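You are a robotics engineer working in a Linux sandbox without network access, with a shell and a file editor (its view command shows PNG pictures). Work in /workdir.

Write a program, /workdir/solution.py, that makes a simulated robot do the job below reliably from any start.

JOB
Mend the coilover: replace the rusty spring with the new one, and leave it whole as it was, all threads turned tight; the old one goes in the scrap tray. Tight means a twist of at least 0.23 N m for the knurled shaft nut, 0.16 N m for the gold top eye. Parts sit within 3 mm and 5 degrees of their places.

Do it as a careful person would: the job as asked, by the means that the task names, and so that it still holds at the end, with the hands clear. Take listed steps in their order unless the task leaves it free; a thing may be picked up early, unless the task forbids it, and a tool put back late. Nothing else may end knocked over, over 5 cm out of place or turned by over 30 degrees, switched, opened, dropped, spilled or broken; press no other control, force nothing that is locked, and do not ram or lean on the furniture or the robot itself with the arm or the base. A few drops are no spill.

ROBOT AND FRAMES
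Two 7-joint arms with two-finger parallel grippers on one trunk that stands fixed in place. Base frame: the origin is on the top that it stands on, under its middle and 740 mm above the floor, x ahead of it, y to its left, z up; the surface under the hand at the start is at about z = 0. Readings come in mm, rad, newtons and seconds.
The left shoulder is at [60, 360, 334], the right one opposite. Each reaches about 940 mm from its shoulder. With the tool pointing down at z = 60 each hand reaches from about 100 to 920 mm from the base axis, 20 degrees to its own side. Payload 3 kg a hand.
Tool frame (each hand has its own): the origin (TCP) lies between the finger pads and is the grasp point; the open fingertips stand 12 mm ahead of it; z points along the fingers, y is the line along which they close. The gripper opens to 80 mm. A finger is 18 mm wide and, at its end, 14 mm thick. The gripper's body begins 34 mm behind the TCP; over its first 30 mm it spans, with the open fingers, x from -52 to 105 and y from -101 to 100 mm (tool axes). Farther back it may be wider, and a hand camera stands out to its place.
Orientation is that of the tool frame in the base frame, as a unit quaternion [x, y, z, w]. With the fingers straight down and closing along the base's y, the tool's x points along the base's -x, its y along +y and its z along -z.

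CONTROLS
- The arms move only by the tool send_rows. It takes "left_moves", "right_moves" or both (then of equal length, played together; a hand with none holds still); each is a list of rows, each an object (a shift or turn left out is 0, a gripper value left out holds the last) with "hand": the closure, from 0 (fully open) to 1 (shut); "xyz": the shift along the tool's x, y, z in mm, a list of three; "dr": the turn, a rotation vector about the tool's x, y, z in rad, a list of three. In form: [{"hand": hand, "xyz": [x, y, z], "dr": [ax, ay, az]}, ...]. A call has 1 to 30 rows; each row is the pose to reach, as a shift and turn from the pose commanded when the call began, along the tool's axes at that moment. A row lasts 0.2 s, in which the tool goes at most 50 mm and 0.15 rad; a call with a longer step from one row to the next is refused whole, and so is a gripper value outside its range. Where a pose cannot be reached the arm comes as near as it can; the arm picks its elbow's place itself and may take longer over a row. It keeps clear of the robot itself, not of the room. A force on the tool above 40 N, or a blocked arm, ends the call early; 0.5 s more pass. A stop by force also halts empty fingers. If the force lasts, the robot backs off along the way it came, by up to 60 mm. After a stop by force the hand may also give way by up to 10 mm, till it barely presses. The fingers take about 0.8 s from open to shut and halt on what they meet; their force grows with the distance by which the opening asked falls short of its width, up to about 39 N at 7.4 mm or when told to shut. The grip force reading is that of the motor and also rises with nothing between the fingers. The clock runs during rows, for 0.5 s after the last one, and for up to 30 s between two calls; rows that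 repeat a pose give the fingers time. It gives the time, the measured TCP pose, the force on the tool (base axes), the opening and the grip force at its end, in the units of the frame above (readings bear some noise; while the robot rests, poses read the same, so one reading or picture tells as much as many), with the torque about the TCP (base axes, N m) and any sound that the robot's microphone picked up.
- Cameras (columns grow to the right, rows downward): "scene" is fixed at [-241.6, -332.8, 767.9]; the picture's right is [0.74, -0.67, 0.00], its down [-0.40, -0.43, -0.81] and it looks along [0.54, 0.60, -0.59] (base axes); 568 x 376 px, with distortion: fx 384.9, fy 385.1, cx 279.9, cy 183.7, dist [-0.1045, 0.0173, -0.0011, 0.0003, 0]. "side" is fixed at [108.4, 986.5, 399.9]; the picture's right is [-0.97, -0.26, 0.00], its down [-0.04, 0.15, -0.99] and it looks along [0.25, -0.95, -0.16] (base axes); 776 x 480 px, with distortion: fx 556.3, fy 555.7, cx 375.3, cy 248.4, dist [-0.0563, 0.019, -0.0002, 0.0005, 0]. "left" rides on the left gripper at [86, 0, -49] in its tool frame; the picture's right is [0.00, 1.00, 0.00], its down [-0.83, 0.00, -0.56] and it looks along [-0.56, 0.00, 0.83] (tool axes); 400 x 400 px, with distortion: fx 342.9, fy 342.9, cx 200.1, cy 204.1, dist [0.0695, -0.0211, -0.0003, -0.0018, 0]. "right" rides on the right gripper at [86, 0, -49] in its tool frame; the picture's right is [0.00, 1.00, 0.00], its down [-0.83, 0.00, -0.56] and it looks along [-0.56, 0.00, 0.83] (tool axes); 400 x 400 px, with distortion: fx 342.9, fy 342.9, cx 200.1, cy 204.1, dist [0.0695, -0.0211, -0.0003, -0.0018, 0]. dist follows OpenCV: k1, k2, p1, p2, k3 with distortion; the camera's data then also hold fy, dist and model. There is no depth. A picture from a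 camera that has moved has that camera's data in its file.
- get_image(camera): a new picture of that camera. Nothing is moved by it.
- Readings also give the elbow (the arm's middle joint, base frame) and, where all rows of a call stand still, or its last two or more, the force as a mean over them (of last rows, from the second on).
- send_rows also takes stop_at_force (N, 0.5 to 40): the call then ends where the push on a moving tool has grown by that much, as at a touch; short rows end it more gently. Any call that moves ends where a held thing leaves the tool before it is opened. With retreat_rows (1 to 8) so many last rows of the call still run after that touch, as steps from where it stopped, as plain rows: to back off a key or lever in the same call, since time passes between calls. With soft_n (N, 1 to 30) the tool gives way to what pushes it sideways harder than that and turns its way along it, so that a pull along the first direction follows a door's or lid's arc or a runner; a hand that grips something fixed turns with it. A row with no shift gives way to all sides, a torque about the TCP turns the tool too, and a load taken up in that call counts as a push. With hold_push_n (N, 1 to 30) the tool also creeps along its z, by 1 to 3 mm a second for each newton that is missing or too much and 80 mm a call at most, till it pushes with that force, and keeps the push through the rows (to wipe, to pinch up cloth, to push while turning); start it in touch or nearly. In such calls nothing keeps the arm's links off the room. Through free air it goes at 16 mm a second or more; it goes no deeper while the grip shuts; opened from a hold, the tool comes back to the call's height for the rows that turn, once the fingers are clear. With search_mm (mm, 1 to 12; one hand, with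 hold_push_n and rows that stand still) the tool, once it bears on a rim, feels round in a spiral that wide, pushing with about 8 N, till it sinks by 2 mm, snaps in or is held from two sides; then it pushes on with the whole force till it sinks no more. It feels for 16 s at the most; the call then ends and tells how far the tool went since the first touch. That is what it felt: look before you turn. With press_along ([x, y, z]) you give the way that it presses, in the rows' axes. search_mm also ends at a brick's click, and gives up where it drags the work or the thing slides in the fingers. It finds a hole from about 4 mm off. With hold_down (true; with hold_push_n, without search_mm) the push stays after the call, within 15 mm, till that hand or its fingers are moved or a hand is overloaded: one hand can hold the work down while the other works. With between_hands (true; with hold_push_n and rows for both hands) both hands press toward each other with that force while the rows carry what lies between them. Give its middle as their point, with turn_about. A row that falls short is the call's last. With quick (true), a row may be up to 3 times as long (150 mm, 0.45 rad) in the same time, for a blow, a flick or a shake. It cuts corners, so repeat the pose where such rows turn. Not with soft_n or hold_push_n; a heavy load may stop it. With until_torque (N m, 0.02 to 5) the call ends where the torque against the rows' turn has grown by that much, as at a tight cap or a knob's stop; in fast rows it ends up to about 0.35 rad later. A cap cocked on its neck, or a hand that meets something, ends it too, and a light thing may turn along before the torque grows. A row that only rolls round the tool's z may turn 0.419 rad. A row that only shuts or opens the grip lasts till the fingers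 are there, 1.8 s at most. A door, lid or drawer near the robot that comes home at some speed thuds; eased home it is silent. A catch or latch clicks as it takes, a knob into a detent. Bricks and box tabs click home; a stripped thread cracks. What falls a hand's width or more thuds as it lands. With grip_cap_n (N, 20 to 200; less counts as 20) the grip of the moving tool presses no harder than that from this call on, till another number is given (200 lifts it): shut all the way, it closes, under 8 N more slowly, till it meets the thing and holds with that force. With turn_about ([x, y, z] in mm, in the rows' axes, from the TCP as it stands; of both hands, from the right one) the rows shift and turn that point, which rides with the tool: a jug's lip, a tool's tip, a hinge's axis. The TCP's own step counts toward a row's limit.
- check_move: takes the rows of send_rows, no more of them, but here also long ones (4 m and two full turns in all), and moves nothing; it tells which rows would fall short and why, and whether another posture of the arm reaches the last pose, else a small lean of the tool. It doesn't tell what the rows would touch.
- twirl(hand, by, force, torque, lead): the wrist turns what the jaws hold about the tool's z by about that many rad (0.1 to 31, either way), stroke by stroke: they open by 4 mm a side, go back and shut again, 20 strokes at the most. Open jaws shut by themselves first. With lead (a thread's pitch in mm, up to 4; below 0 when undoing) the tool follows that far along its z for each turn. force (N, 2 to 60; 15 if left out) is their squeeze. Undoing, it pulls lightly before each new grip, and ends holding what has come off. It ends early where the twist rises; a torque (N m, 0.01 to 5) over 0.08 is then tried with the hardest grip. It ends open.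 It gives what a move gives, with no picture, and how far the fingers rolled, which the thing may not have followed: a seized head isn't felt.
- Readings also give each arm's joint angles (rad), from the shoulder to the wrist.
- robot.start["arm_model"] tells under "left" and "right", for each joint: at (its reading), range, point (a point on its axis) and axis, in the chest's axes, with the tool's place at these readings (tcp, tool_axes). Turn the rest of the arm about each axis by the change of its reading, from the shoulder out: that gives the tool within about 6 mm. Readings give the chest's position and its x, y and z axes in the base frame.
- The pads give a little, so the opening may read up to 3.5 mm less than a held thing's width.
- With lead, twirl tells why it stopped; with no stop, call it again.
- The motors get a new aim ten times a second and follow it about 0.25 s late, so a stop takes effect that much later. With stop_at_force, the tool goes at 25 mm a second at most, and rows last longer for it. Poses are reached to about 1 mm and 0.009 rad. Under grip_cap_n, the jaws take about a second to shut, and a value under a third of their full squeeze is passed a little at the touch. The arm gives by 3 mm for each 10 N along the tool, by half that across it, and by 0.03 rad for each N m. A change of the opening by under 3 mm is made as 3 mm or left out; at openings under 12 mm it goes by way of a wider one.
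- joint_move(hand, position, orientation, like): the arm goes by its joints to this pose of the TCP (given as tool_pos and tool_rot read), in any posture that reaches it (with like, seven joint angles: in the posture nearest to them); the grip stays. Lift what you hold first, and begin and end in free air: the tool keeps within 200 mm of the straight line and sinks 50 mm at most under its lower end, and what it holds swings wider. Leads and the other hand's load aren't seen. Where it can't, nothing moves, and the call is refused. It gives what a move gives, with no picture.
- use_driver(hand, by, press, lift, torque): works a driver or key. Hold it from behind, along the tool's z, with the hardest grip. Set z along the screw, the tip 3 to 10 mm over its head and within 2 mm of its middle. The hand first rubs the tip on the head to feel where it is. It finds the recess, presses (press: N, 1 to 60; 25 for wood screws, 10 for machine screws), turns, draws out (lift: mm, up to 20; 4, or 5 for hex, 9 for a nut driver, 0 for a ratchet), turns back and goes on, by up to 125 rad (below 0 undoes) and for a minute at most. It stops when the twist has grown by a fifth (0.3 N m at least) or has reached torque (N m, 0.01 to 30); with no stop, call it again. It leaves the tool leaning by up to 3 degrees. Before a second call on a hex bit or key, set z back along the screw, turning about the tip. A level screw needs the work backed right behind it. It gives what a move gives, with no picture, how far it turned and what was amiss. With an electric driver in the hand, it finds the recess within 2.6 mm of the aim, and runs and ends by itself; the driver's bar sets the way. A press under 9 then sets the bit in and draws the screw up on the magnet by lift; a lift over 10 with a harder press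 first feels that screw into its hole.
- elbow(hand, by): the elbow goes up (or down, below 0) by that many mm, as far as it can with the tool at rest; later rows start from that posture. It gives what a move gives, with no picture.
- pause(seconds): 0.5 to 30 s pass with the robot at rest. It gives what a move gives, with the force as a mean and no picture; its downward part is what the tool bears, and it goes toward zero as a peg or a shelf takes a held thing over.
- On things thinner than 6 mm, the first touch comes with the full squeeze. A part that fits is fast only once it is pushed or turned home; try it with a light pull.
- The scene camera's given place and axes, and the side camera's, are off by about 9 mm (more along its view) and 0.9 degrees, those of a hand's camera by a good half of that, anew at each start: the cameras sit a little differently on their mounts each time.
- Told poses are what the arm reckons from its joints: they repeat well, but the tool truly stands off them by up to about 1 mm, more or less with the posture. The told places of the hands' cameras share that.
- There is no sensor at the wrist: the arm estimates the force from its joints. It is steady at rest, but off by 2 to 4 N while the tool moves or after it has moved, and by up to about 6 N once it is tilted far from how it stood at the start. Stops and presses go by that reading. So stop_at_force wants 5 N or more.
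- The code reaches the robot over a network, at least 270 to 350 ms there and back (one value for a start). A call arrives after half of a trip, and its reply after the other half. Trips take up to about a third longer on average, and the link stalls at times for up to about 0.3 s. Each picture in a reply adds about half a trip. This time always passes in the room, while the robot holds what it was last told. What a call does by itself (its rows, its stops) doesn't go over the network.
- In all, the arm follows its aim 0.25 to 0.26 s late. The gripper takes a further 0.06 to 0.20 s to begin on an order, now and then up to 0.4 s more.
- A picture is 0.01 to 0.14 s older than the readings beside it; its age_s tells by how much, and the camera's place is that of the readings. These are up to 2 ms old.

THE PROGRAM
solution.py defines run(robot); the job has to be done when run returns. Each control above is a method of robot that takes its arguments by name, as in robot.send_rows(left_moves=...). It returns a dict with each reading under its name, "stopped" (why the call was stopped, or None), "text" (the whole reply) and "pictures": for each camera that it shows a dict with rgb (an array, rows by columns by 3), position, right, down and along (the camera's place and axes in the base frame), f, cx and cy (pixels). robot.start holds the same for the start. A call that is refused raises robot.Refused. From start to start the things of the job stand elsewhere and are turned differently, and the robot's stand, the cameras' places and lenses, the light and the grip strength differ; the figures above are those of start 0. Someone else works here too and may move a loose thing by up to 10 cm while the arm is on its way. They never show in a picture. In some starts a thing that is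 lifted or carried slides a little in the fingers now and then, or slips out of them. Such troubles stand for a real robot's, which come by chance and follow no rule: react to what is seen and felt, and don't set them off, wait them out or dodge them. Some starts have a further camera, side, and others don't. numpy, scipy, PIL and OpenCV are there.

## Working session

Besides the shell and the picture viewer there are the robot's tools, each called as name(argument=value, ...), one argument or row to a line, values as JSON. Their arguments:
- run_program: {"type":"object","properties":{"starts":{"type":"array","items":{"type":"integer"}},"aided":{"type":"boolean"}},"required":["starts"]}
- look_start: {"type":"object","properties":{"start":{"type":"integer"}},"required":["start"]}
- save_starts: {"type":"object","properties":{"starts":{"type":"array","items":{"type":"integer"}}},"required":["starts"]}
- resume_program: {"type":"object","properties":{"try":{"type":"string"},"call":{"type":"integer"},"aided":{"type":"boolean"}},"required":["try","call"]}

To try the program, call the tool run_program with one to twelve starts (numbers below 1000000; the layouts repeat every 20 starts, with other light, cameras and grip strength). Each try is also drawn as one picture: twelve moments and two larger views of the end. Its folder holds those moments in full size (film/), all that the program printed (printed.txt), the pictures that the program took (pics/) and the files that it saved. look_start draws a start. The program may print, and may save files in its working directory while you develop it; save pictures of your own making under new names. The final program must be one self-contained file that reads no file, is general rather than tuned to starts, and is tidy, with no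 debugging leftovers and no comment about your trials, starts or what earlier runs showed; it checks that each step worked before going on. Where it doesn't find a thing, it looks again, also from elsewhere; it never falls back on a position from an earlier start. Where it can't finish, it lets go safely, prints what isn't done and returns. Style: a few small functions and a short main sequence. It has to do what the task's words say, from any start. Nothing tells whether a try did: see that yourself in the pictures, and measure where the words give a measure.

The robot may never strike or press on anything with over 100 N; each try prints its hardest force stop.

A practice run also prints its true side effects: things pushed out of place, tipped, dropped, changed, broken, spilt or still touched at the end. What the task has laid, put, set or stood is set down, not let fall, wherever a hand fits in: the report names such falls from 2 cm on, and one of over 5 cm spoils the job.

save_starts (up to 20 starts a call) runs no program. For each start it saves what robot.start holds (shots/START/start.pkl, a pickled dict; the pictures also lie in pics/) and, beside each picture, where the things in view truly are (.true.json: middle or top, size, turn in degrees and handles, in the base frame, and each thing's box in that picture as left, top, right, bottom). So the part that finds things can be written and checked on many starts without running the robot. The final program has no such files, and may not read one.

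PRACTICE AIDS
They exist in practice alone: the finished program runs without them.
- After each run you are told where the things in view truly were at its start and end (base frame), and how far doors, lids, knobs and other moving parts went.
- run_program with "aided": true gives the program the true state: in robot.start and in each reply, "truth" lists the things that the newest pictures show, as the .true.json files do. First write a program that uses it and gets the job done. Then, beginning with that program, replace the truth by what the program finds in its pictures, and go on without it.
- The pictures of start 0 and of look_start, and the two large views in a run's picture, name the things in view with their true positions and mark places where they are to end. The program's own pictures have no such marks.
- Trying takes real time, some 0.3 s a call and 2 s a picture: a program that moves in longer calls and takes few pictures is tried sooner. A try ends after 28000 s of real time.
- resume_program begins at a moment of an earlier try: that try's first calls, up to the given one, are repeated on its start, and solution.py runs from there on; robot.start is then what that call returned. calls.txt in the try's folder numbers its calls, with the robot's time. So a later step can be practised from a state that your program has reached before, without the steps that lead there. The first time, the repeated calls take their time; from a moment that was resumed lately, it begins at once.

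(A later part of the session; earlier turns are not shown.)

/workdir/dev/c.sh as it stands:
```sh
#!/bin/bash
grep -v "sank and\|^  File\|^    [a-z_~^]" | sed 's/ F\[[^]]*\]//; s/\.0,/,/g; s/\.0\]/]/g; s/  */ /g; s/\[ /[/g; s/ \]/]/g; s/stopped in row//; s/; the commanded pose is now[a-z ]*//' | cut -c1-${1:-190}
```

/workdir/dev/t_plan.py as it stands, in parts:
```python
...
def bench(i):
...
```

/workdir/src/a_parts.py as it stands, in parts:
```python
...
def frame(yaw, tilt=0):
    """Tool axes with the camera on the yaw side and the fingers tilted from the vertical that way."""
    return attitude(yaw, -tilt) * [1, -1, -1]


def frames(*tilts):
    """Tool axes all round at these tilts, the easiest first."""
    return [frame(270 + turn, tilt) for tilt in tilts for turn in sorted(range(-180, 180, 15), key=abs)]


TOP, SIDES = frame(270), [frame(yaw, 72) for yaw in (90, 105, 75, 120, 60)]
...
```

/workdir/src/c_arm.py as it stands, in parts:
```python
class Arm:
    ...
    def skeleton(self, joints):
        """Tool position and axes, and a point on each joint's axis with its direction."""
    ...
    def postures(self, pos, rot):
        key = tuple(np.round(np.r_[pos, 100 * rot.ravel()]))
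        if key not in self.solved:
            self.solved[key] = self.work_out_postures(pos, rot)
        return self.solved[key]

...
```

```bash
cd /workdir/dev && cat > t_ik.py <<'E'
from t_plan import *
np.set_printoptions(precision=2)
b, R, L = bench(0)
print(R.model['range'].T)
for name, poses in (('side', [(np.r_[x, y, z], r) for x in (218, 268, 368, 500) for y in (-100, -30, 70, 220) for z in (70, 150) for r in SIDES]),
                    ('top0', [(np.r_[x, y, z], r) for x in (160, 260, 368, 540) for y in (-300, -100, 70, 280) for z in (20, 110) for r in frames(0)]),
                    ('top20', [(np.r_[x, y, z], r) for x in (160, 260, 368, 540) for y in (-300, -100, 70, 280) for z in (20, 110) for r in frames(20)]),
                    ('top35', [(np.r_[x, y, z], r) for x in (160, 260, 368, 540) for y in (-300, -100, 70, 280) for z in (20, 110) for r in frames(35)]),
                    ('top70', [(np.r_[x, y, z], r) for x in (160, 260, 368, 540) for y in (-300, -100, 70, 280) for z in (70,) for r in frames(70)])):
    Q = [R.postures(p.astype(float), r) for p, r in poses]; ok = np.array([np.array(q) for q in Q if q])
    j3 = abs(ok[:, :, 2]).max(1); lo, hi = R.model['range'].T; marg = np.minimum(ok - lo, hi - ok).min(1)
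    print(name, len(ok), 'of', len(Q), 'j3 pct', np.percentile(j3, [50, 75, 90, 95, 100]), 'j3>1: %d' % (j3 > 1).sum(), 'at limit per joint', (marg < 0.1).sum(0), '<.25', (marg < 0.25).sum(0))
print(R.postures(np.array([318, -99, 129.]), frame(90, 20)))
E
OMP_NUM_THREADS=1 python3 t_ik.py
```

```text
[[-2.86 -1.73 -2.86  0.6  -2.86 -0.58 -3.65]
 [ 2.86  1.73  2.86  3.04  2.86  3.12  2.08]]
side 110 of 160 j3 pct [0.15 0.27 0.37 0.38 0.44] j3>1: 0 at limit per joint [0 0 0 2 2 0 0] <.25 [ 0  0  0 16  9  0  0]
top0 472 of 768 j3 pct [0.   0.   0.   0.   0.34] j3>1: 0 at limit per joint [ 0  0  0 22  0  0  6] <.25 [ 0  0  0 46  0  0 32]
top20 510 of 768 j3 pct [0.07 0.12 0.17 0.26 2.66] j3>1: 4 at limit per joint [ 0  0  0  1  0  1 15] <.25 [ 1  0  1 41  0  5 32]
top35 492 of 768 j3 pct [0.08 0.16 0.29 0.47 2.74] j3>1: 5 at limit per joint [0 0 0 3 0 0 9] <.25 [ 2  0  1 40  0 11 17]
top70 260 of 384 j3 pct [0.19 0.32 0.54 0.65 2.26] j3>1: 5 at limit per joint [0 0 0 3 1 0 0] <.25 [ 0  0  0 22  6  0  0]
(array([ 1.49, -0.97, -0.74,  2.72, -0.46,  0.98, -3.57]), array([ 2.  , -0.4 , -1.58,  2.91, -0.76,  0.11, -3.57]))
```

```bash
cd /workdir && cat runs/042_start245/log.txt | dev/c.sh 200 | head -60; grep -i -n "leaflet" runs/042_start245/*.txt | head -5
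```

```text
survey t53 [367. 120.2] err [-1. 0.2] tray [3.6 1.4] new [2.7 -0.6] leaf [7.1 0.2] side 90/72 tower [220 120] 90/72 cam [-0.5 -6.9 -6.1] [-1.1 0. -0.6]
look new t72 r150/0 0.70 [327.8 254.8 13.] tilt 0 err [-1.2 -0.2 0.] tt 0 
look eye t84 r0/0 0.64 [366.9 120.6 223.] tilt 0 err [-1.1 0.6 0.] tt 0 dh 0 
 plan eye table () r270/0 > [520 100 0] 270/0
 undo t196 r1/0 [367.5 119. 241.1] w13.7 M -0.02 [([367, 119, 234], 1, 0)] axis [367.5 120.2]
 pick t198 r1/0 [368.4 119.6 250.9] w13.7 [([368, 120, 244], 1, 0)] dev 5 16
 STOP t207 [519.2 101.3 35.3]  7 (right hand): the arm was blocked[]
 FAIL [519.2 101.3 25.5] 270/0 at t208 r270/-1 [524.6 103.6 35.1] w13.7 [0.7 0.8 0.1 1.8 -0.1 0.6 -0.7] None
 put RAISED the arm did not get there t208 r270/-1 [524.6 103.6 35.1] w13.7 [([525, 104, 28], -90, 1)] dev 6 15
 FAIL [524.6 103.6 275.] 270/-1 at t210 r270/0 [521.4 103.8 265.6] w13.7 [0.7 0.4 0.1 1.7 -0.1 1. -0.7] the arm did not get there
 put RAISED the arm did not get there t210 r270/0 [521.4 103.8 265.6] w13.7 [([521, 104, 258], -90, 0)] dev 4 13
gold top eye: the arm did not get there
 STOP t212 [521.7 104.1 265.6] ['heard: thud']
look eye t225 r180/0 0.14 [359.4 84.3 21.4] tilt 81 err [-162.6 -20.7 1.4] tt 0 dh 79 BAD
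look eye t250 r270/0 0.51 [521.8 104.6 20.] tilt 0 err [-0.2 -0.4 0.] tt 0 dh 3 
look nut t262 r0/0 0.73 [366.7 120.5 197.] tilt 0 err [-1.3 0.5 0.] tt 0 
 plan nut table () r270/0 > [280 40 0] 195/0
 undo t420 r0/0 [367.6 120.4 219.7] w29.0 M -0.19 [([368, 120, 211], 1, 0)] axis [367.8 120.1]
 pick t421 r0/0 [367.6 120.1 237.8] w29.0 [([367, 120, 229], 1, 0)] dev 6 25
 STOP t426 [318.8 75.1 274.4]  13 (right hand): the held thing left the tool['heard: thud']
 put RAISED it slipped out of the fingers t426 r268/0 [318.8 75.1 274.4] w0.0 [([171, -19, 67], -94, 146)] dev 2 8
knurled shaft nut: it slipped out of the fingers
look nut t444 r195/0 0.27 [328.3 69.4 13.] tilt 0 err [218.3 175.4 8.] tt 0 BAD
look nut t475 r60/0 0.59 [109.1 -105.7 5.] tilt 0 err [-0.9 0.3 0.] tt 0 
look perch t496 r0/0 0.71 [367. 120.1 186.] tilt 0 err [-1. 0.1 0.] tt 0 
 plan perch table () r270/0 > [280 20 0] 210/0
 pick t514 r270/0 [367.9 119.9 237.3] w50.9 [([368, 119, 229], -90, 0)] dev 3 13
 put t523 r210/0 [282. 19.5 14.7] w50.9 [([282, 19, 6], -151, 0)] dev 21 30
look perch t542 r75/-1 0.52 [280.8 19.3 6.] tilt 0 err [-1.2 0.3 0.] tt 0 
look washer t564 r0/0 0.61 [367.1 120.8 176.] tilt 0 err [-0.9 0.8 0.] tt 0 
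 plan washer table () r270/0 > [240 220 0] 255/0
 pick t582 r270/0 [367.9 119.9 237.8] w41.0 [([368, 120, 228], -90, 0)] dev 0 4
 put t590 r255/0 [240.9 222. 15.8] w40.7 [([241, 222, 4], -110, 0)] dev 9 22
look washer t608 r75/0 0.68 [239.7 221.7 4.] tilt 0 err [-1.3 0.7 0.] tt 0 
look seat t630 r0/0 0.65 [367.1 120.3 166.] tilt 0 err [-0.9 0.3 0.] tt 0 
 plan seat table () r270/0 > [520 0 0] 45/0
 pick t649 r270/0 [367.9 119.9 241.8] w52.7 [([368, 120, 229], -90, 0)] dev 2 8
 put t660 r45/0 [520.4 0.3 18.8] w52.6 [([521, 0, 6], 50, 0)] dev 7 19
look seat t680 r120/0 0.88 [519.7 0.3 6.] tilt 0 err [-1.3 0.3 0.] tt 0 
look main t692 r90/72 0.70 [366.9 118.9 124.] tilt 0 err [-1.1 -1.1 0.] tt 0 
 plan main tower () r90/72 > [220 120 0] 90/72
 STOP t707 [367. 115.8 229.2]  13 (right hand): the held thing left the tool[]
 pick RAISED it slipped out of the fingers t707 r90/72 [367. 115.8 229.2] w22.3 [([367, 120, 124], -89, 0)] dev 1 2
yellow main spring: it slipped out of the fingers
look main t716 r90/72 0.70 [366.2 119.1 124.] tilt 0 err [-0.8 -0.9 0.] tt 0 
 plan main tower () r90/72 > [220 120 0] 90/72
 pick t733 r90/72 [366.4 116.5 294.] w52.0 [([366, 120, 264], -89, 0)] dev 0 1
 put t741 r90/72 [219.9 116.9 69.9] w52.0 [([220, 121, 40], -89, 0)] dev 0 0
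look main t747 r90/72 0.78 [218.6 119.9 40.] tilt 0 err [-1.4 -1.1 0.] tt 0 
look coupler t757 r90/72 0.46 [366.4 120.1 80.] tilt 0 err [-0.6 0.1 0.] tt 0 
 plan coupler tower () r90/72 > [218.6 119.9 76.] 90/72
 pick t775 r90/72 [366.6 115.1 236.6] w54.9 [([367, 120, 231], -91, 0)] dev 0 2
 put t782 r90/72 [219.1 117.3 89.1] w54.9 [([219, 122, 84], -91, 0)] dev 0 0
look coupler t787 r90/72 0.69 [218.2 121.5 84.] tilt 0 err [-0.8 -0.5 0.] tt 0 
look rusty t796 r90/72 0.42 [366.9 118.9 63.] tilt 0 err [-1.1 -1.1 0.] tt 0 
 plan rusty tower () r90/72 > [218.2 121.5 88.] 90/72
 pick t815 r90/72 [367.2 114.3 249.9] w49.0 [([367, 119, 237], -90, 0)] dev 0 1
 put t822 r90/72 [219.4 118. 114.1] w49.0 [([219, 123, 101], -90, 0)] dev 0 0
look rusty t827 r90/72 0.52 [218.2 121.9 101.] tilt 0 err [-0.8 -1.1 0.] tt 0 
look rusty t846 r75/0 0.63 [218.3 122.9 101.] tilt 0 err [-0.7 -0.1 0.] tt 0 
```

```bash
cd /workdir && ls runs/042_start245; grep -n -i "blocked\|outside" -r runs/042_start245/*.txt | cut -c1-400 | head; grep -l "outside" runs/0*/*.txt | head -30
```

```text
calls.txt
film
film.png
log.txt
looks.pkl
pics
printed.txt
solution.py
runs/042_start245/log.txt:7:      STOP t207 [519.2 101.3  35.3] stopped in row 7 (right hand): the arm was blocked; the commanded pose is now the measured one []
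runs/042_start245/log.txt:131:      STOP t1728 [521.8 109.   42. ] stopped in row 14 (right hand): the arm was blocked (forearm on something outside); the commanded pose is now  []
runs/042_start245/log.txt:132:      STOP t1729 [525.4 111.6  42.9] stopped in row 3 (right hand): the arm was blocked (forearm on something outside); the commanded pose is now t []
runs/042_start245/log.txt:164:      STOP t1905 [520.1 103.2  35.9] stopped in row 1 (left hand): the arm was blocked (forearm on something outside); the commanded pose is now th []
runs/042_start245/log.txt:174:      STOP t1987 [522.1   2.7  51.9] stopped in row 5 (right hand): the arm was blocked (forearm on something outside); the commanded pose is now t []
runs/042_start245/log.txt:175:      STOP t1990 [530.2   2.7  39.1] stopped in row 7 (right hand): the arm was blocked (forearm on something outside); the commanded pose is now t []
runs/042_start245/log.txt:203:      STOP t2177 [538.6 137.2  76.9] stopped in row 5 (left hand): the arm was blocked; the commanded pose is now the measured one []
runs/042_start245/log.txt:204:      STOP t2179 [539.8 136.   77. ] stopped in row 2 (left hand): the arm was blocked (forearm on something outside); the commanded pose is now th []
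runs/024_start206/log.txt
runs/040_start235/log.txt
runs/042_start235/log.txt
runs/042_start245/log.txt
```

```bash
cd /workdir && sed -n 120,215p runs/042_start245/log.txt | dev/c.sh 200; grep -B3 -A2 outside runs/040_start235/log.txt runs/042_start235/log.txt -h | dev/c.sh 200
```

```text
gold top eye: the fingers did not get it squarely
look eye t1622 r15/20 0.39 [520.5 112.1 20.] tilt 0 err [-1.5 1.1 0.] tt 0 dh -8 
 plan eye damper () r132/20 > [520 60 0] 0/20
 pick RAISED the fingers did not get it squarely t1648 r132/20 [520.2 112.8 27.9] w13.7 [([523, 110, 20], -47, 1)] dev 0 1
gold top eye: the fingers did not get it squarely
look eye t1665 r135/0 0.47 [521.6 111.4 20.] tilt 0 err [-1.4 1.4 0.] tt 0 dh 0 
 plan eye damper () r74/50 > [280 220 0] 30/50
 pick RAISED the fingers did not get it squarely t1688 r74/50 [521.4 110.7 27.7] w14.0 [([520, 105, 20], -105, 2)] dev 0 0
gold top eye: the fingers did not get it squarely
look eye t1710 r180/0 0.51 [518.3 106.9 24.6] tilt 0 err [-1.7 0.9 4.6] tt 0 dh -1 BAD
 plan eye damper () r238/0 > [520 60 0] 300/0
 STOP t1728 [521.8 109. 42.]  14 (right hand): the arm was blocked (forearm on something outside)[]
 STOP t1729 [525.4 111.6 42.9]  3 (right hand): the arm was blocked (forearm on something outside)[]
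 pick RAISED something is in the way of the fingers t1729 r238/-2 [525.4 111.6 42.9] w51.7 [([520, 106, 20], -105, 0)] dev 2 7
gold top eye: something is in the way of the fingers
look eye t1745 r270/0 0.48 [518.6 107.5 24.6] tilt 0 err [-1.4 1.5 4.6] tt 0 dh 4 BAD
 plan eye damper () l124/20 > [520 40 0] 90/20
 JOINT r clear False [436.2 -755.8 497.] 153/-2 from 270/0 
 JOINT l clear False [518.6 107.5 360.] 124/20 from 207/-2 
 pick RAISED the fingers did not get it squarely t1775 l124/20 [518.6 108.5 32.7] w13.7 [([522, 103, 20], -54, 4)] dev 1 4
gold top eye: the fingers did not get it squarely
 JOINT l clear False [436.4 756. 497.] 207/-2 from 124/20 
 JOINT r clear False [469.9 94.4 360.] 195/0 from 153/-2 
look eye t1801 r315/20 0.45 [520. 102.1 24.6] tilt 0 err [-3. 0.1 4.6] tt 0 dh 4 BAD
 plan eye damper () l101/35 > [300 -40 0] 330/35
 JOINT r clear False [436.2 -755.8 497.] 153/-2 from 315/20 
 JOINT r clear False [399.2 -359.9 454.4] 180/0 from 315/20 
 FAIL [436.2 -755.8 497.] 153/-2 at t1805 r315/20 [541.6 84.3 358.7] w79.6 [0.9 0.3 -0. 1.6 -0.4 1.3 -1.4] None
gold top eye: the arm did not get there
look eye t1817 r120/0 0.46 [522.2 102.4 24.6] tilt 0 err [-0.8 0.4 4.6] tt 0 dh -4 BAD
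 plan eye damper () l92/35 > [300 -40 0] 330/35
 JOINT r clear False [436.2 -755.8 497.] 153/-2 from 120/0 
 JOINT l clear False [522.2 102.4 360.] 92/35 from 207/-2 
 pick RAISED the fingers did not get it squarely t1848 l92/35 [522.5 101.7 32.] w13.7 [([522, 109, 20], -89, 1)] dev 1 7
gold top eye: the fingers did not get it squarely
 JOINT l clear False [436.4 756. 497.] 207/-2 from 92/35 
 JOINT r clear False [435.1 189.5 360.] 135/0 from 153/-2 
look eye t1875 r270/0 0.45 [521.2 109.8 24.6] tilt 0 err [-0.8 0.8 4.6] tt 0 dh 0 BAD
 plan eye damper () l62/50 > [280 220 0] 240/50
 JOINT r clear False [436.2 -755.8 497.] 153/-2 from 270/0 
 JOINT l clear False [521.2 109.8 360.] 62/50 from 207/-2 
 FAIL [521.4 109.9 32.1] 62/50 at t1904 l62/49 [520.1 104. 35.6] w52.0 [0.1 0.8 0.7 2. -1.4 1.4 -0.4] None
 pick RAISED the arm did not get there t1904 l62/49 [520.1 104. 35.6] w52.0 [([522, 109, 20], -89, 0)] dev 0 6
gold top eye: the arm did not get there
 STOP t1905 [520.1 103.2 35.9]  1 (left hand): the arm was blocked (forearm on something outside)[]
 JOINT l clear False [436.4 756. 497.] 207/-2 from 62/49 
 JOINT r clear False [470.8 109.8 360.] 180/0 from 153/-2 
look eye t1929 r270/0 0.53 [522.4 109.3 20.] tilt 0 err [0.4 0.3 0.] tt 0 dh 3 
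 plan eye damper () None
look eye t1941 r270/0 0.52 [522. 109.3 20.] tilt 0 err [-0. 0.3 0.] tt 0 dh 2 
 plan eye table ([-7],) None
look eye t1954 r270/0 0.53 [522.2 109.3 20.] tilt 0 err [0.2 0.3 0.] tt 0 dh 2 
 plan eye table ([-14],) r19/35 > [520 0 0] 270/35
 pick t1976 r19/35 [523.5 108.4 28.5] w30.1 [([523, 108, 20], -89, 1)] dev 7 7
 STOP t1987 [522.1 2.7 51.9]  5 (right hand): the arm was blocked (forearm on something outside)[]
 STOP t1990 [530.2 2.7 39.1]  7 (right hand): the arm was blocked (forearm on something outside)[]
 put RAISED it does not go down to its place t1990 r269/34 [530.2 2.7 39.1] w30.1 [([530, 4, 31], 161, 3)] dev 1 3
 put t2002 r19/35 [523.7 109.1 29.2] w29.9 [([523, 109, 20], -88, 5)] dev 4 3
gold top eye: it does not go down to its place
look eye t2017 r135/0 0.41 [523.9 109.2 20.] tilt 0 err [1.9 -0.8 0.] tt 0 dh 6 
 plan eye damper () None
look eye t2027 r120/0 0.38 [523.4 108.3 20.] tilt 0 err [1.4 -1.7 0.] tt 0 dh 4 
 plan eye table ([-7],) r22/35 > [520 0 0] 270/35
 pick t2052 r22/35 [523.6 108.8 28.] w30.1 [([523, 109, 20], -89, 2)] dev 20 53
 STOP t2054 [523.7 108.9 148.2]  4 (right hand): the held thing left the tool[]
 put RAISED it slipped out of the fingers t2054 r22/35 [523.7 108.9 148.2] w0.0 [([533, 131, 14], 36, 83)] dev 7 20
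gold top eye: it slipped out of the fingers
look eye t2073 r270/0 0.44 [542.6 137.9 13.4] tilt 81 err [-0.4 -1.1 4.4] tt 99 dh -82 BAD
 JOINT r clear False [523.5 171. 360.] 300/35 from 270/0 
 JOINT r clear False [523.5 171. 360.] 300/35 from 180/0 
 FAIL [523.5 171. 360.] 300/35 at t2078 r180/0 [399.4 -360.4 454.4] w79.6 [0. -0.7 -0. 2.4 -0. 1.4 0.] None
gold top eye: the arm did not get there
 JOINT r clear False [524.7 108.3 360.] 0/20 from 180/0 
look eye t2097 r180/0 0.50 [542.3 139.2 9.8] tilt 99 err [-0.7 0.2 0.8] tt 99 dh 4 
look eye t2107 r134/0 0.48 [543.5 137.9 9.8] tilt 99 err [0.5 -1.1 0.8] tt 99 dh 0 
 plan eye damper () None
look eye t2117 r120/0 0.42 [535. 130.6 20.4] tilt 25 err [-8. -8.4 11.4] tt 99 dh -74 BAD
look eye t2138 r195/0 0.58 [541. 139.4 15.2] tilt 91 err [-2. 0.4 6.2] tt 99 dh 2 BAD
 plan eye table ([-7],) None
look eye t2147 r135/0 0.47 [541.8 139.3 15.2] tilt 91 err [-1.2 0.3 6.2] tt 99 dh 10 BAD
 plan eye table ([-14],) l42/20 > [320 300 0] 165/20
 JOINT r clear False [436.2 -755.8 497.] 153/-2 from 135/0 
 JOINT l clear False [538.5 136.4 360.] 42/20 from 207/-2 
 STOP t2177 [538.6 137.2 76.9]  5 (left hand): the arm was blocked[]
 STOP t2179 [539.8 136. 77.]  2 (left hand): the arm was blocked (forearm on something outside)[]
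 pick RAISED something is in the way of the fingers t2179 l42/20 [539.8 136. 77.] w52.0 [([543, 139, 9], 46, 99)] dev 0 1
gold top eye: something is in the way of the fingers
 JOINT l clear False [436.4 756. 497.] 207/-2 from 42/20 
 JOINT r clear False [454.7 226.5 360.] 135/0 from 153/-2 
look eye t2203 r255/0 0.50 [542.3 139.5 9.8] tilt 99 err [-0.7 0.5 0.8] tt 99 dh 0 
 plan eye damper () None
look eye t2215 r255/0 0.49 [542. 140.2 9.8] tilt 99 err [-1. 1.2 0.8] tt 99 dh 2 
 plan eye table ([-7],) None
look eye t2226 r255/0 0.50 [542.2 139.7 9.8] tilt 98 err [-0.8 0.7 0.8] tt 99 dh 0 
 plan eye table ([-14],) None
gold top eye: there is no way to take it from where it lies
 plan coupler tower () r90/72 > [561.1 -80.2 76.] 120/72
 pick t689 r90/72 [318.5 66.4 237.8] w55.0 [([318, 70, 233], -90, 0)]
 put t698 r120/72 [563.9 -82.9 88.6] w55.0 [([562, -79, 84], -60, 0)]
 STOP t704 [588.1 -129. 179.7]  3 (right hand): the arm was blocked (hand on something outside)[]
 FAIL [589.6 -129.6 195.5] 120/72 at t704 r120/72 [588.1 -129. 179.7] w78.0 [0.4 0.7 -0.3 1.8 1.2 1.7 0.6] None
red spring coupler: the arm did not get there
--
 STOP t725 [578.3 -127.8 289.1]  4 (right hand): the arm was blocked[]
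 FAIL [589.6 -129.6 195.5] 120/72 at t725 r120/72 [578.3 -127.8 289.1] w78.0 [0.4 0.4 -0.4 1.8 1.2 1.8 0.7] None
red spring coupler: the arm did not get there
 STOP t733 [578.9 -127.4 304.7]  4 (right hand): the arm was blocked (hand on something outside)[]
 FAIL [589.6 -129.6 125.5] 120/72 at t733 r120/72 [578.9 -127.4 304.7] w78.0 [0.4 0.4 -0.4 1.8 1.2 1.8 0.7] None
red spring coupler: the arm did not get there
--
 FAIL [589.6 -129.6 125.5] 120/72 at t776 r120/72 [589.5 -128.8 295.] w78.0 [0.4 0.5 -0.4 1.8 1.2 1.8 0.8] None
red spring coupler: the arm did not get there
 STOP t778 [590.1 -128.6 298.5]  2 (right hand): the arm was blocked[]
 STOP t786 [576.6 -129.3 195.4]  2 (right hand): the arm was blocked (hand on something outside)[]
 FAIL [589.6 -129.6 125.5] 120/72 at t786 r120/72 [576.6 -129.3 195.4] w78.0 [0.4 0.6 -0.3 1.8 1.2 1.7 0.6] None
red spring coupler: the arm did not get there
--
 STOP t845 [589.8 -128.9 273.1]  4 (right hand): the arm was blocked[]
 FAIL [589.6 -129.6 125.5] 120/72 at t845 r120/72 [589.8 -128.9 273.1] w78.0 [0.4 0.5 -0.4 1.8 1.2 1.8 0.7] None
red spring coupler: the arm did not get there
 STOP t853 [578.5 -128.5 298.]  4 (right hand): the arm was blocked (hand on something outside)[]
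 FAIL [589.6 -129.6 195.5] 120/72 at t853 r120/72 [578.5 -128.5 298.] w78.0 [0.4 0.4 -0.4 1.8 1.1 1.8 0.8] None
red spring coupler: the arm did not get there
 STOP t860 [578.5 -126.9 260.]  5 (right hand): the arm was blocked (hand on something outside)[]
 FAIL [589.6 -129.6 125.5] 120/72 at t860 r120/72 [578.5 -126.9 260.] w78.0 [0.4 0.5 -0.4 1.8 1.2 1.8 0.7] None
red spring coupler: the arm did not get there
--
 STOP t888 [589.8 -129. 280.8]  4 (right hand): the arm was blocked[]
 FAIL [589.6 -129.6 125.5] 120/72 at t888 r120/72 [589.8 -129. 280.8] w78.0 [0.4 0.5 -0.4 1.8 1.2 1.8 0.7] None
red spring coupler: the arm did not get there
 STOP t891 [578.3 -128.7 299.]  3 (right hand): the arm was blocked (hand on something outside)[]
 STOP t895 [589.6 -130. 308.1]  3 (right hand): the arm was blocked[]
 FAIL [589.6 -129.6 195.5] 120/72 at t895 r120/72 [589.6 -130. 308.1] w78.0 [0.4 0.5 -0.4 1.8 1.2 1.8 0.8] None
--
 STOP t901 [578.5 -127.9 312.8]  4 (right hand): the arm was blocked[]
 FAIL [589.6 -129.6 125.5] 120/72 at t901 r120/72 [578.5 -127.9 312.8] w78.0 [0.4 0.4 -0.4 1.8 1.2 1.8 0.8] None
red spring coupler: the arm did not get there
 STOP t910 [589.9 -129. 176.1]  3 (right hand): the arm was blocked (hand on something outside)[]
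 FAIL [589.6 -129.6 125.5] 120/72 at t910 r120/72 [589.9 -129. 176.1] w78.0 [0.4 0.7 -0.3 1.8 1.2 1.7 0.6] None
red spring coupler: the arm did not get there
 STOP t918 [578. -127.6 248.7]  5 (right hand): the arm was blocked (hand on something outside)[]
 FAIL [589.6 -129.6 125.5] 120/72 at t918 r120/72 [578. -127.6 248.7] w78.0 [0.4 0.5 -0.4 1.8 1.2 1.8 0.7] None
red spring coupler: the arm did not get there
--
look perch t454 r0/0 0.70 [318.2 70.3 186.] tilt 0 err [0.2 0.3 0.] tt 0 
 plan perch table () r270/0 > [440 20 0] 0/0
 pick t472 r270/0 [318. 69.6 237.7] w50.8 [([318, 70, 229], -90, 0)] dev 0 0
 STOP t482 [441.6 20. 14.9]  8 (right hand): the arm was blocked (forearm on something outside)[]
 put t482 r0/0 [441.6 20. 14.9] w50.8 [([442, 20, 6], 0, 0)] dev 2 3
look perch t500 r135/0 0.57 [442.3 20.5 6.] tilt 0 err [0.3 0.5 0.] tt 0 
```

View /workdir/runs/042_start245/film.png

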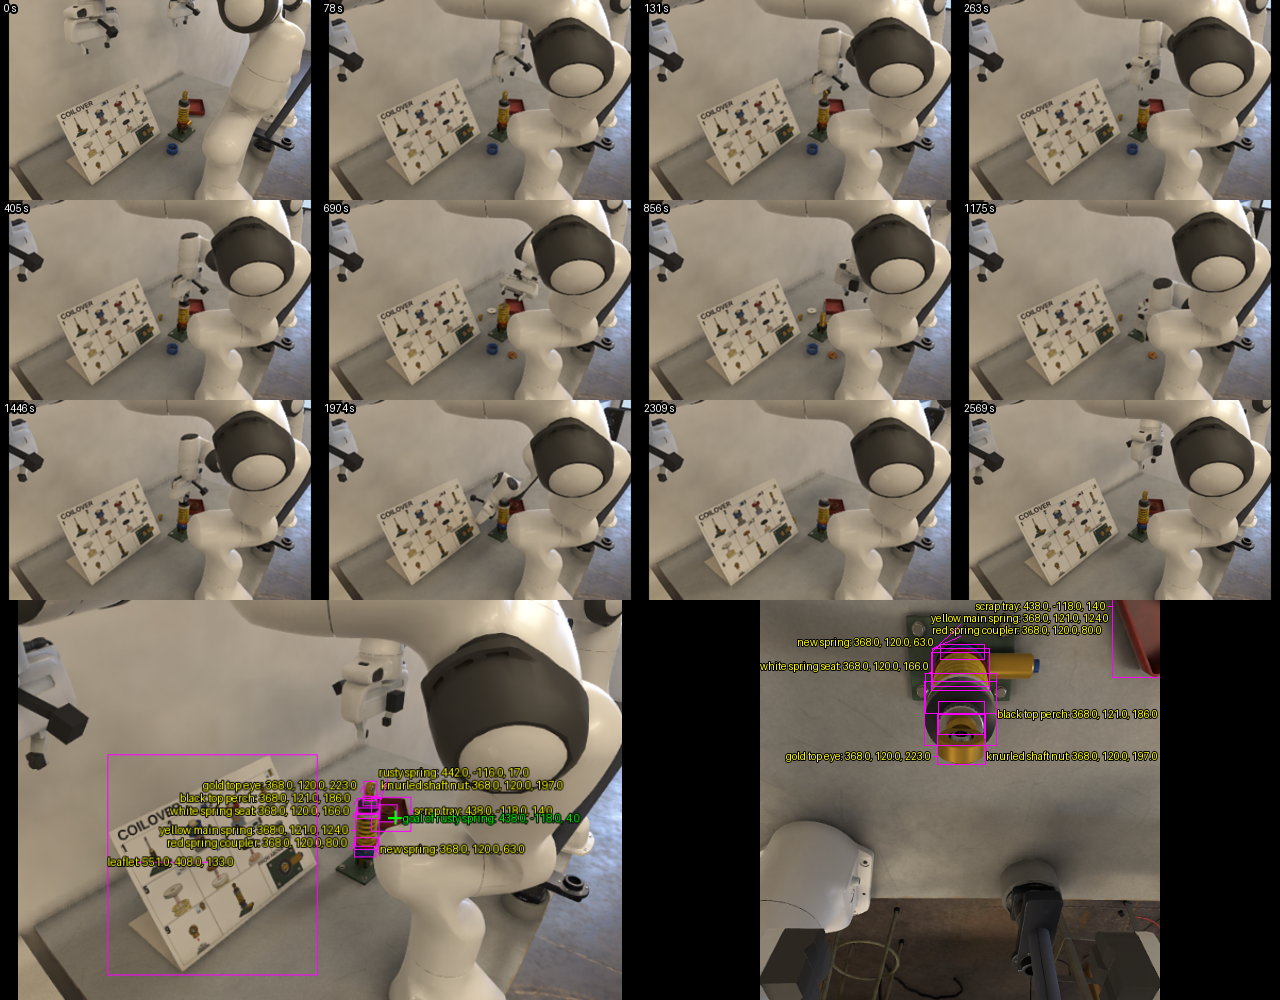

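```bash
cd /workdir/dev && cat > t_w5.py <<'E'
from t_plan import *
np.set_printoptions(precision=1)
b, R, L = bench(0)
for arm, pos, yaw, tilt, ax in ((R, (519.2, 101.3, 35.3), 270, 0, (368, 120)), (R, (521.8, 109, 42), 238, 0, (368, 120)), (R, (441.6, 20, 14.9), 0, 0, (318, 70)), (R, (522.1, 2.7, 51.9), 270, 35, (368, 120)),
                                (L, (520.1, 103.2, 35.9), 62, 50, (368, 120)), (L, (538.6, 137.2, 76.9), 42, 20, (368, 120)), (R, (520.4, .3, 18.8), 45, 0, (368, 120))):
    q = arm.postures(np.array(pos), frame(yaw, tilt))[1]; _, _, P, Dn = arm.skeleton(q)
    top = np.r_[ax, 208]; d = top - P[5]
    print(arm.side, pos, 'q', q, 'wrist', P[5], 'P4', P[4], 'P6', P[6], 'elbow', P[3], '| top rel: along j6 %.0f, along j5 %.0f, third %.0f' % (d @ Dn[5], d @ Dn[4], d @ np.cross(Dn[4], Dn[5])))
E
OMP_NUM_THREADS=1 python3 t_w5.py
```

```text
right (519.2, 101.3, 35.3) q [ 0.8  0.7 -0.   1.8 -0.   0.6 -0.8] wrist [457.1  38.9 242.3] P4 [457.1  38.9 242.3] P6 [519.1 101.3 135.3] elbow [ 254.1 -164.9  509.9] | top rel: along j6 120, along j5 25, third -24
right (521.8, 109, 42) q [ 0.8  0.7 -0.   1.8 -0.   0.6 -0.2] wrist [460.   46.2 249. ] P4 [460.   46.2 249. ] P6 [521.8 109.  142. ] elbow [ 253.4 -163.5  509.1] | top rel: along j6 117, along j5 26, third -34
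right (441.6, 20, 14.9) q [ 0.8  0.6 -0.   2.2 -0.   0.4 -2.4] wrist [379.1 -42.2 221.9] P4 [379.1 -42.2 221.9] P6 [441.5  19.9 114.9] elbow [ 230.8 -189.9  554.4] | top rel: along j6 123, along j5 25, third 29
right (522.1, 2.7, 51.9) q [ 0.8  0.8 -0.1  1.7 -0.4  1.2 -0.5] wrist [476.9  59.6 264.8] P4 [476.9  59.6 264.8] P6 [522.1  60.1 133.8] elbow [ 251.1 -156.1  503.1] | top rel: along j6 136, along j5 18, third -6
left (520.1, 103.2, 35.9) q [ 0.1  0.8  0.7  2.  -1.4  1.4 -0.4] wrist [440.5  25.2 231.4] P4 [440.5  25.2 231.4] P6 [484.1  35.7 100.3] elbow [329.  285.5 503.6] | top rel: along j6 -95, along j5 46, third 60
left (538.6, 137.2, 76.9) q [ 0.6  0.4 -0.1  2.3 -0.8  0.4 -1.3] wrist [449.4 169.3 280.9] P4 [449.4 169.3 280.9] P6 [513.2 114.3 170.9] elbow [230.5 260.4 594.1] | top rel: along j6 -113, along j5 -41, third -3
right (520.4, 0.3, 18.8) q [ 0.7  0.6 -0.   2.  -0.   0.4 -3.3] wrist [451.  -54.1 225.8] P4 [451.  -54.1 225.8] P6 [520.3   0.2 118.8] elbow [ 261.7 -202.1  536.6] | top rel: along j6 188, along j5 34, third 30
```

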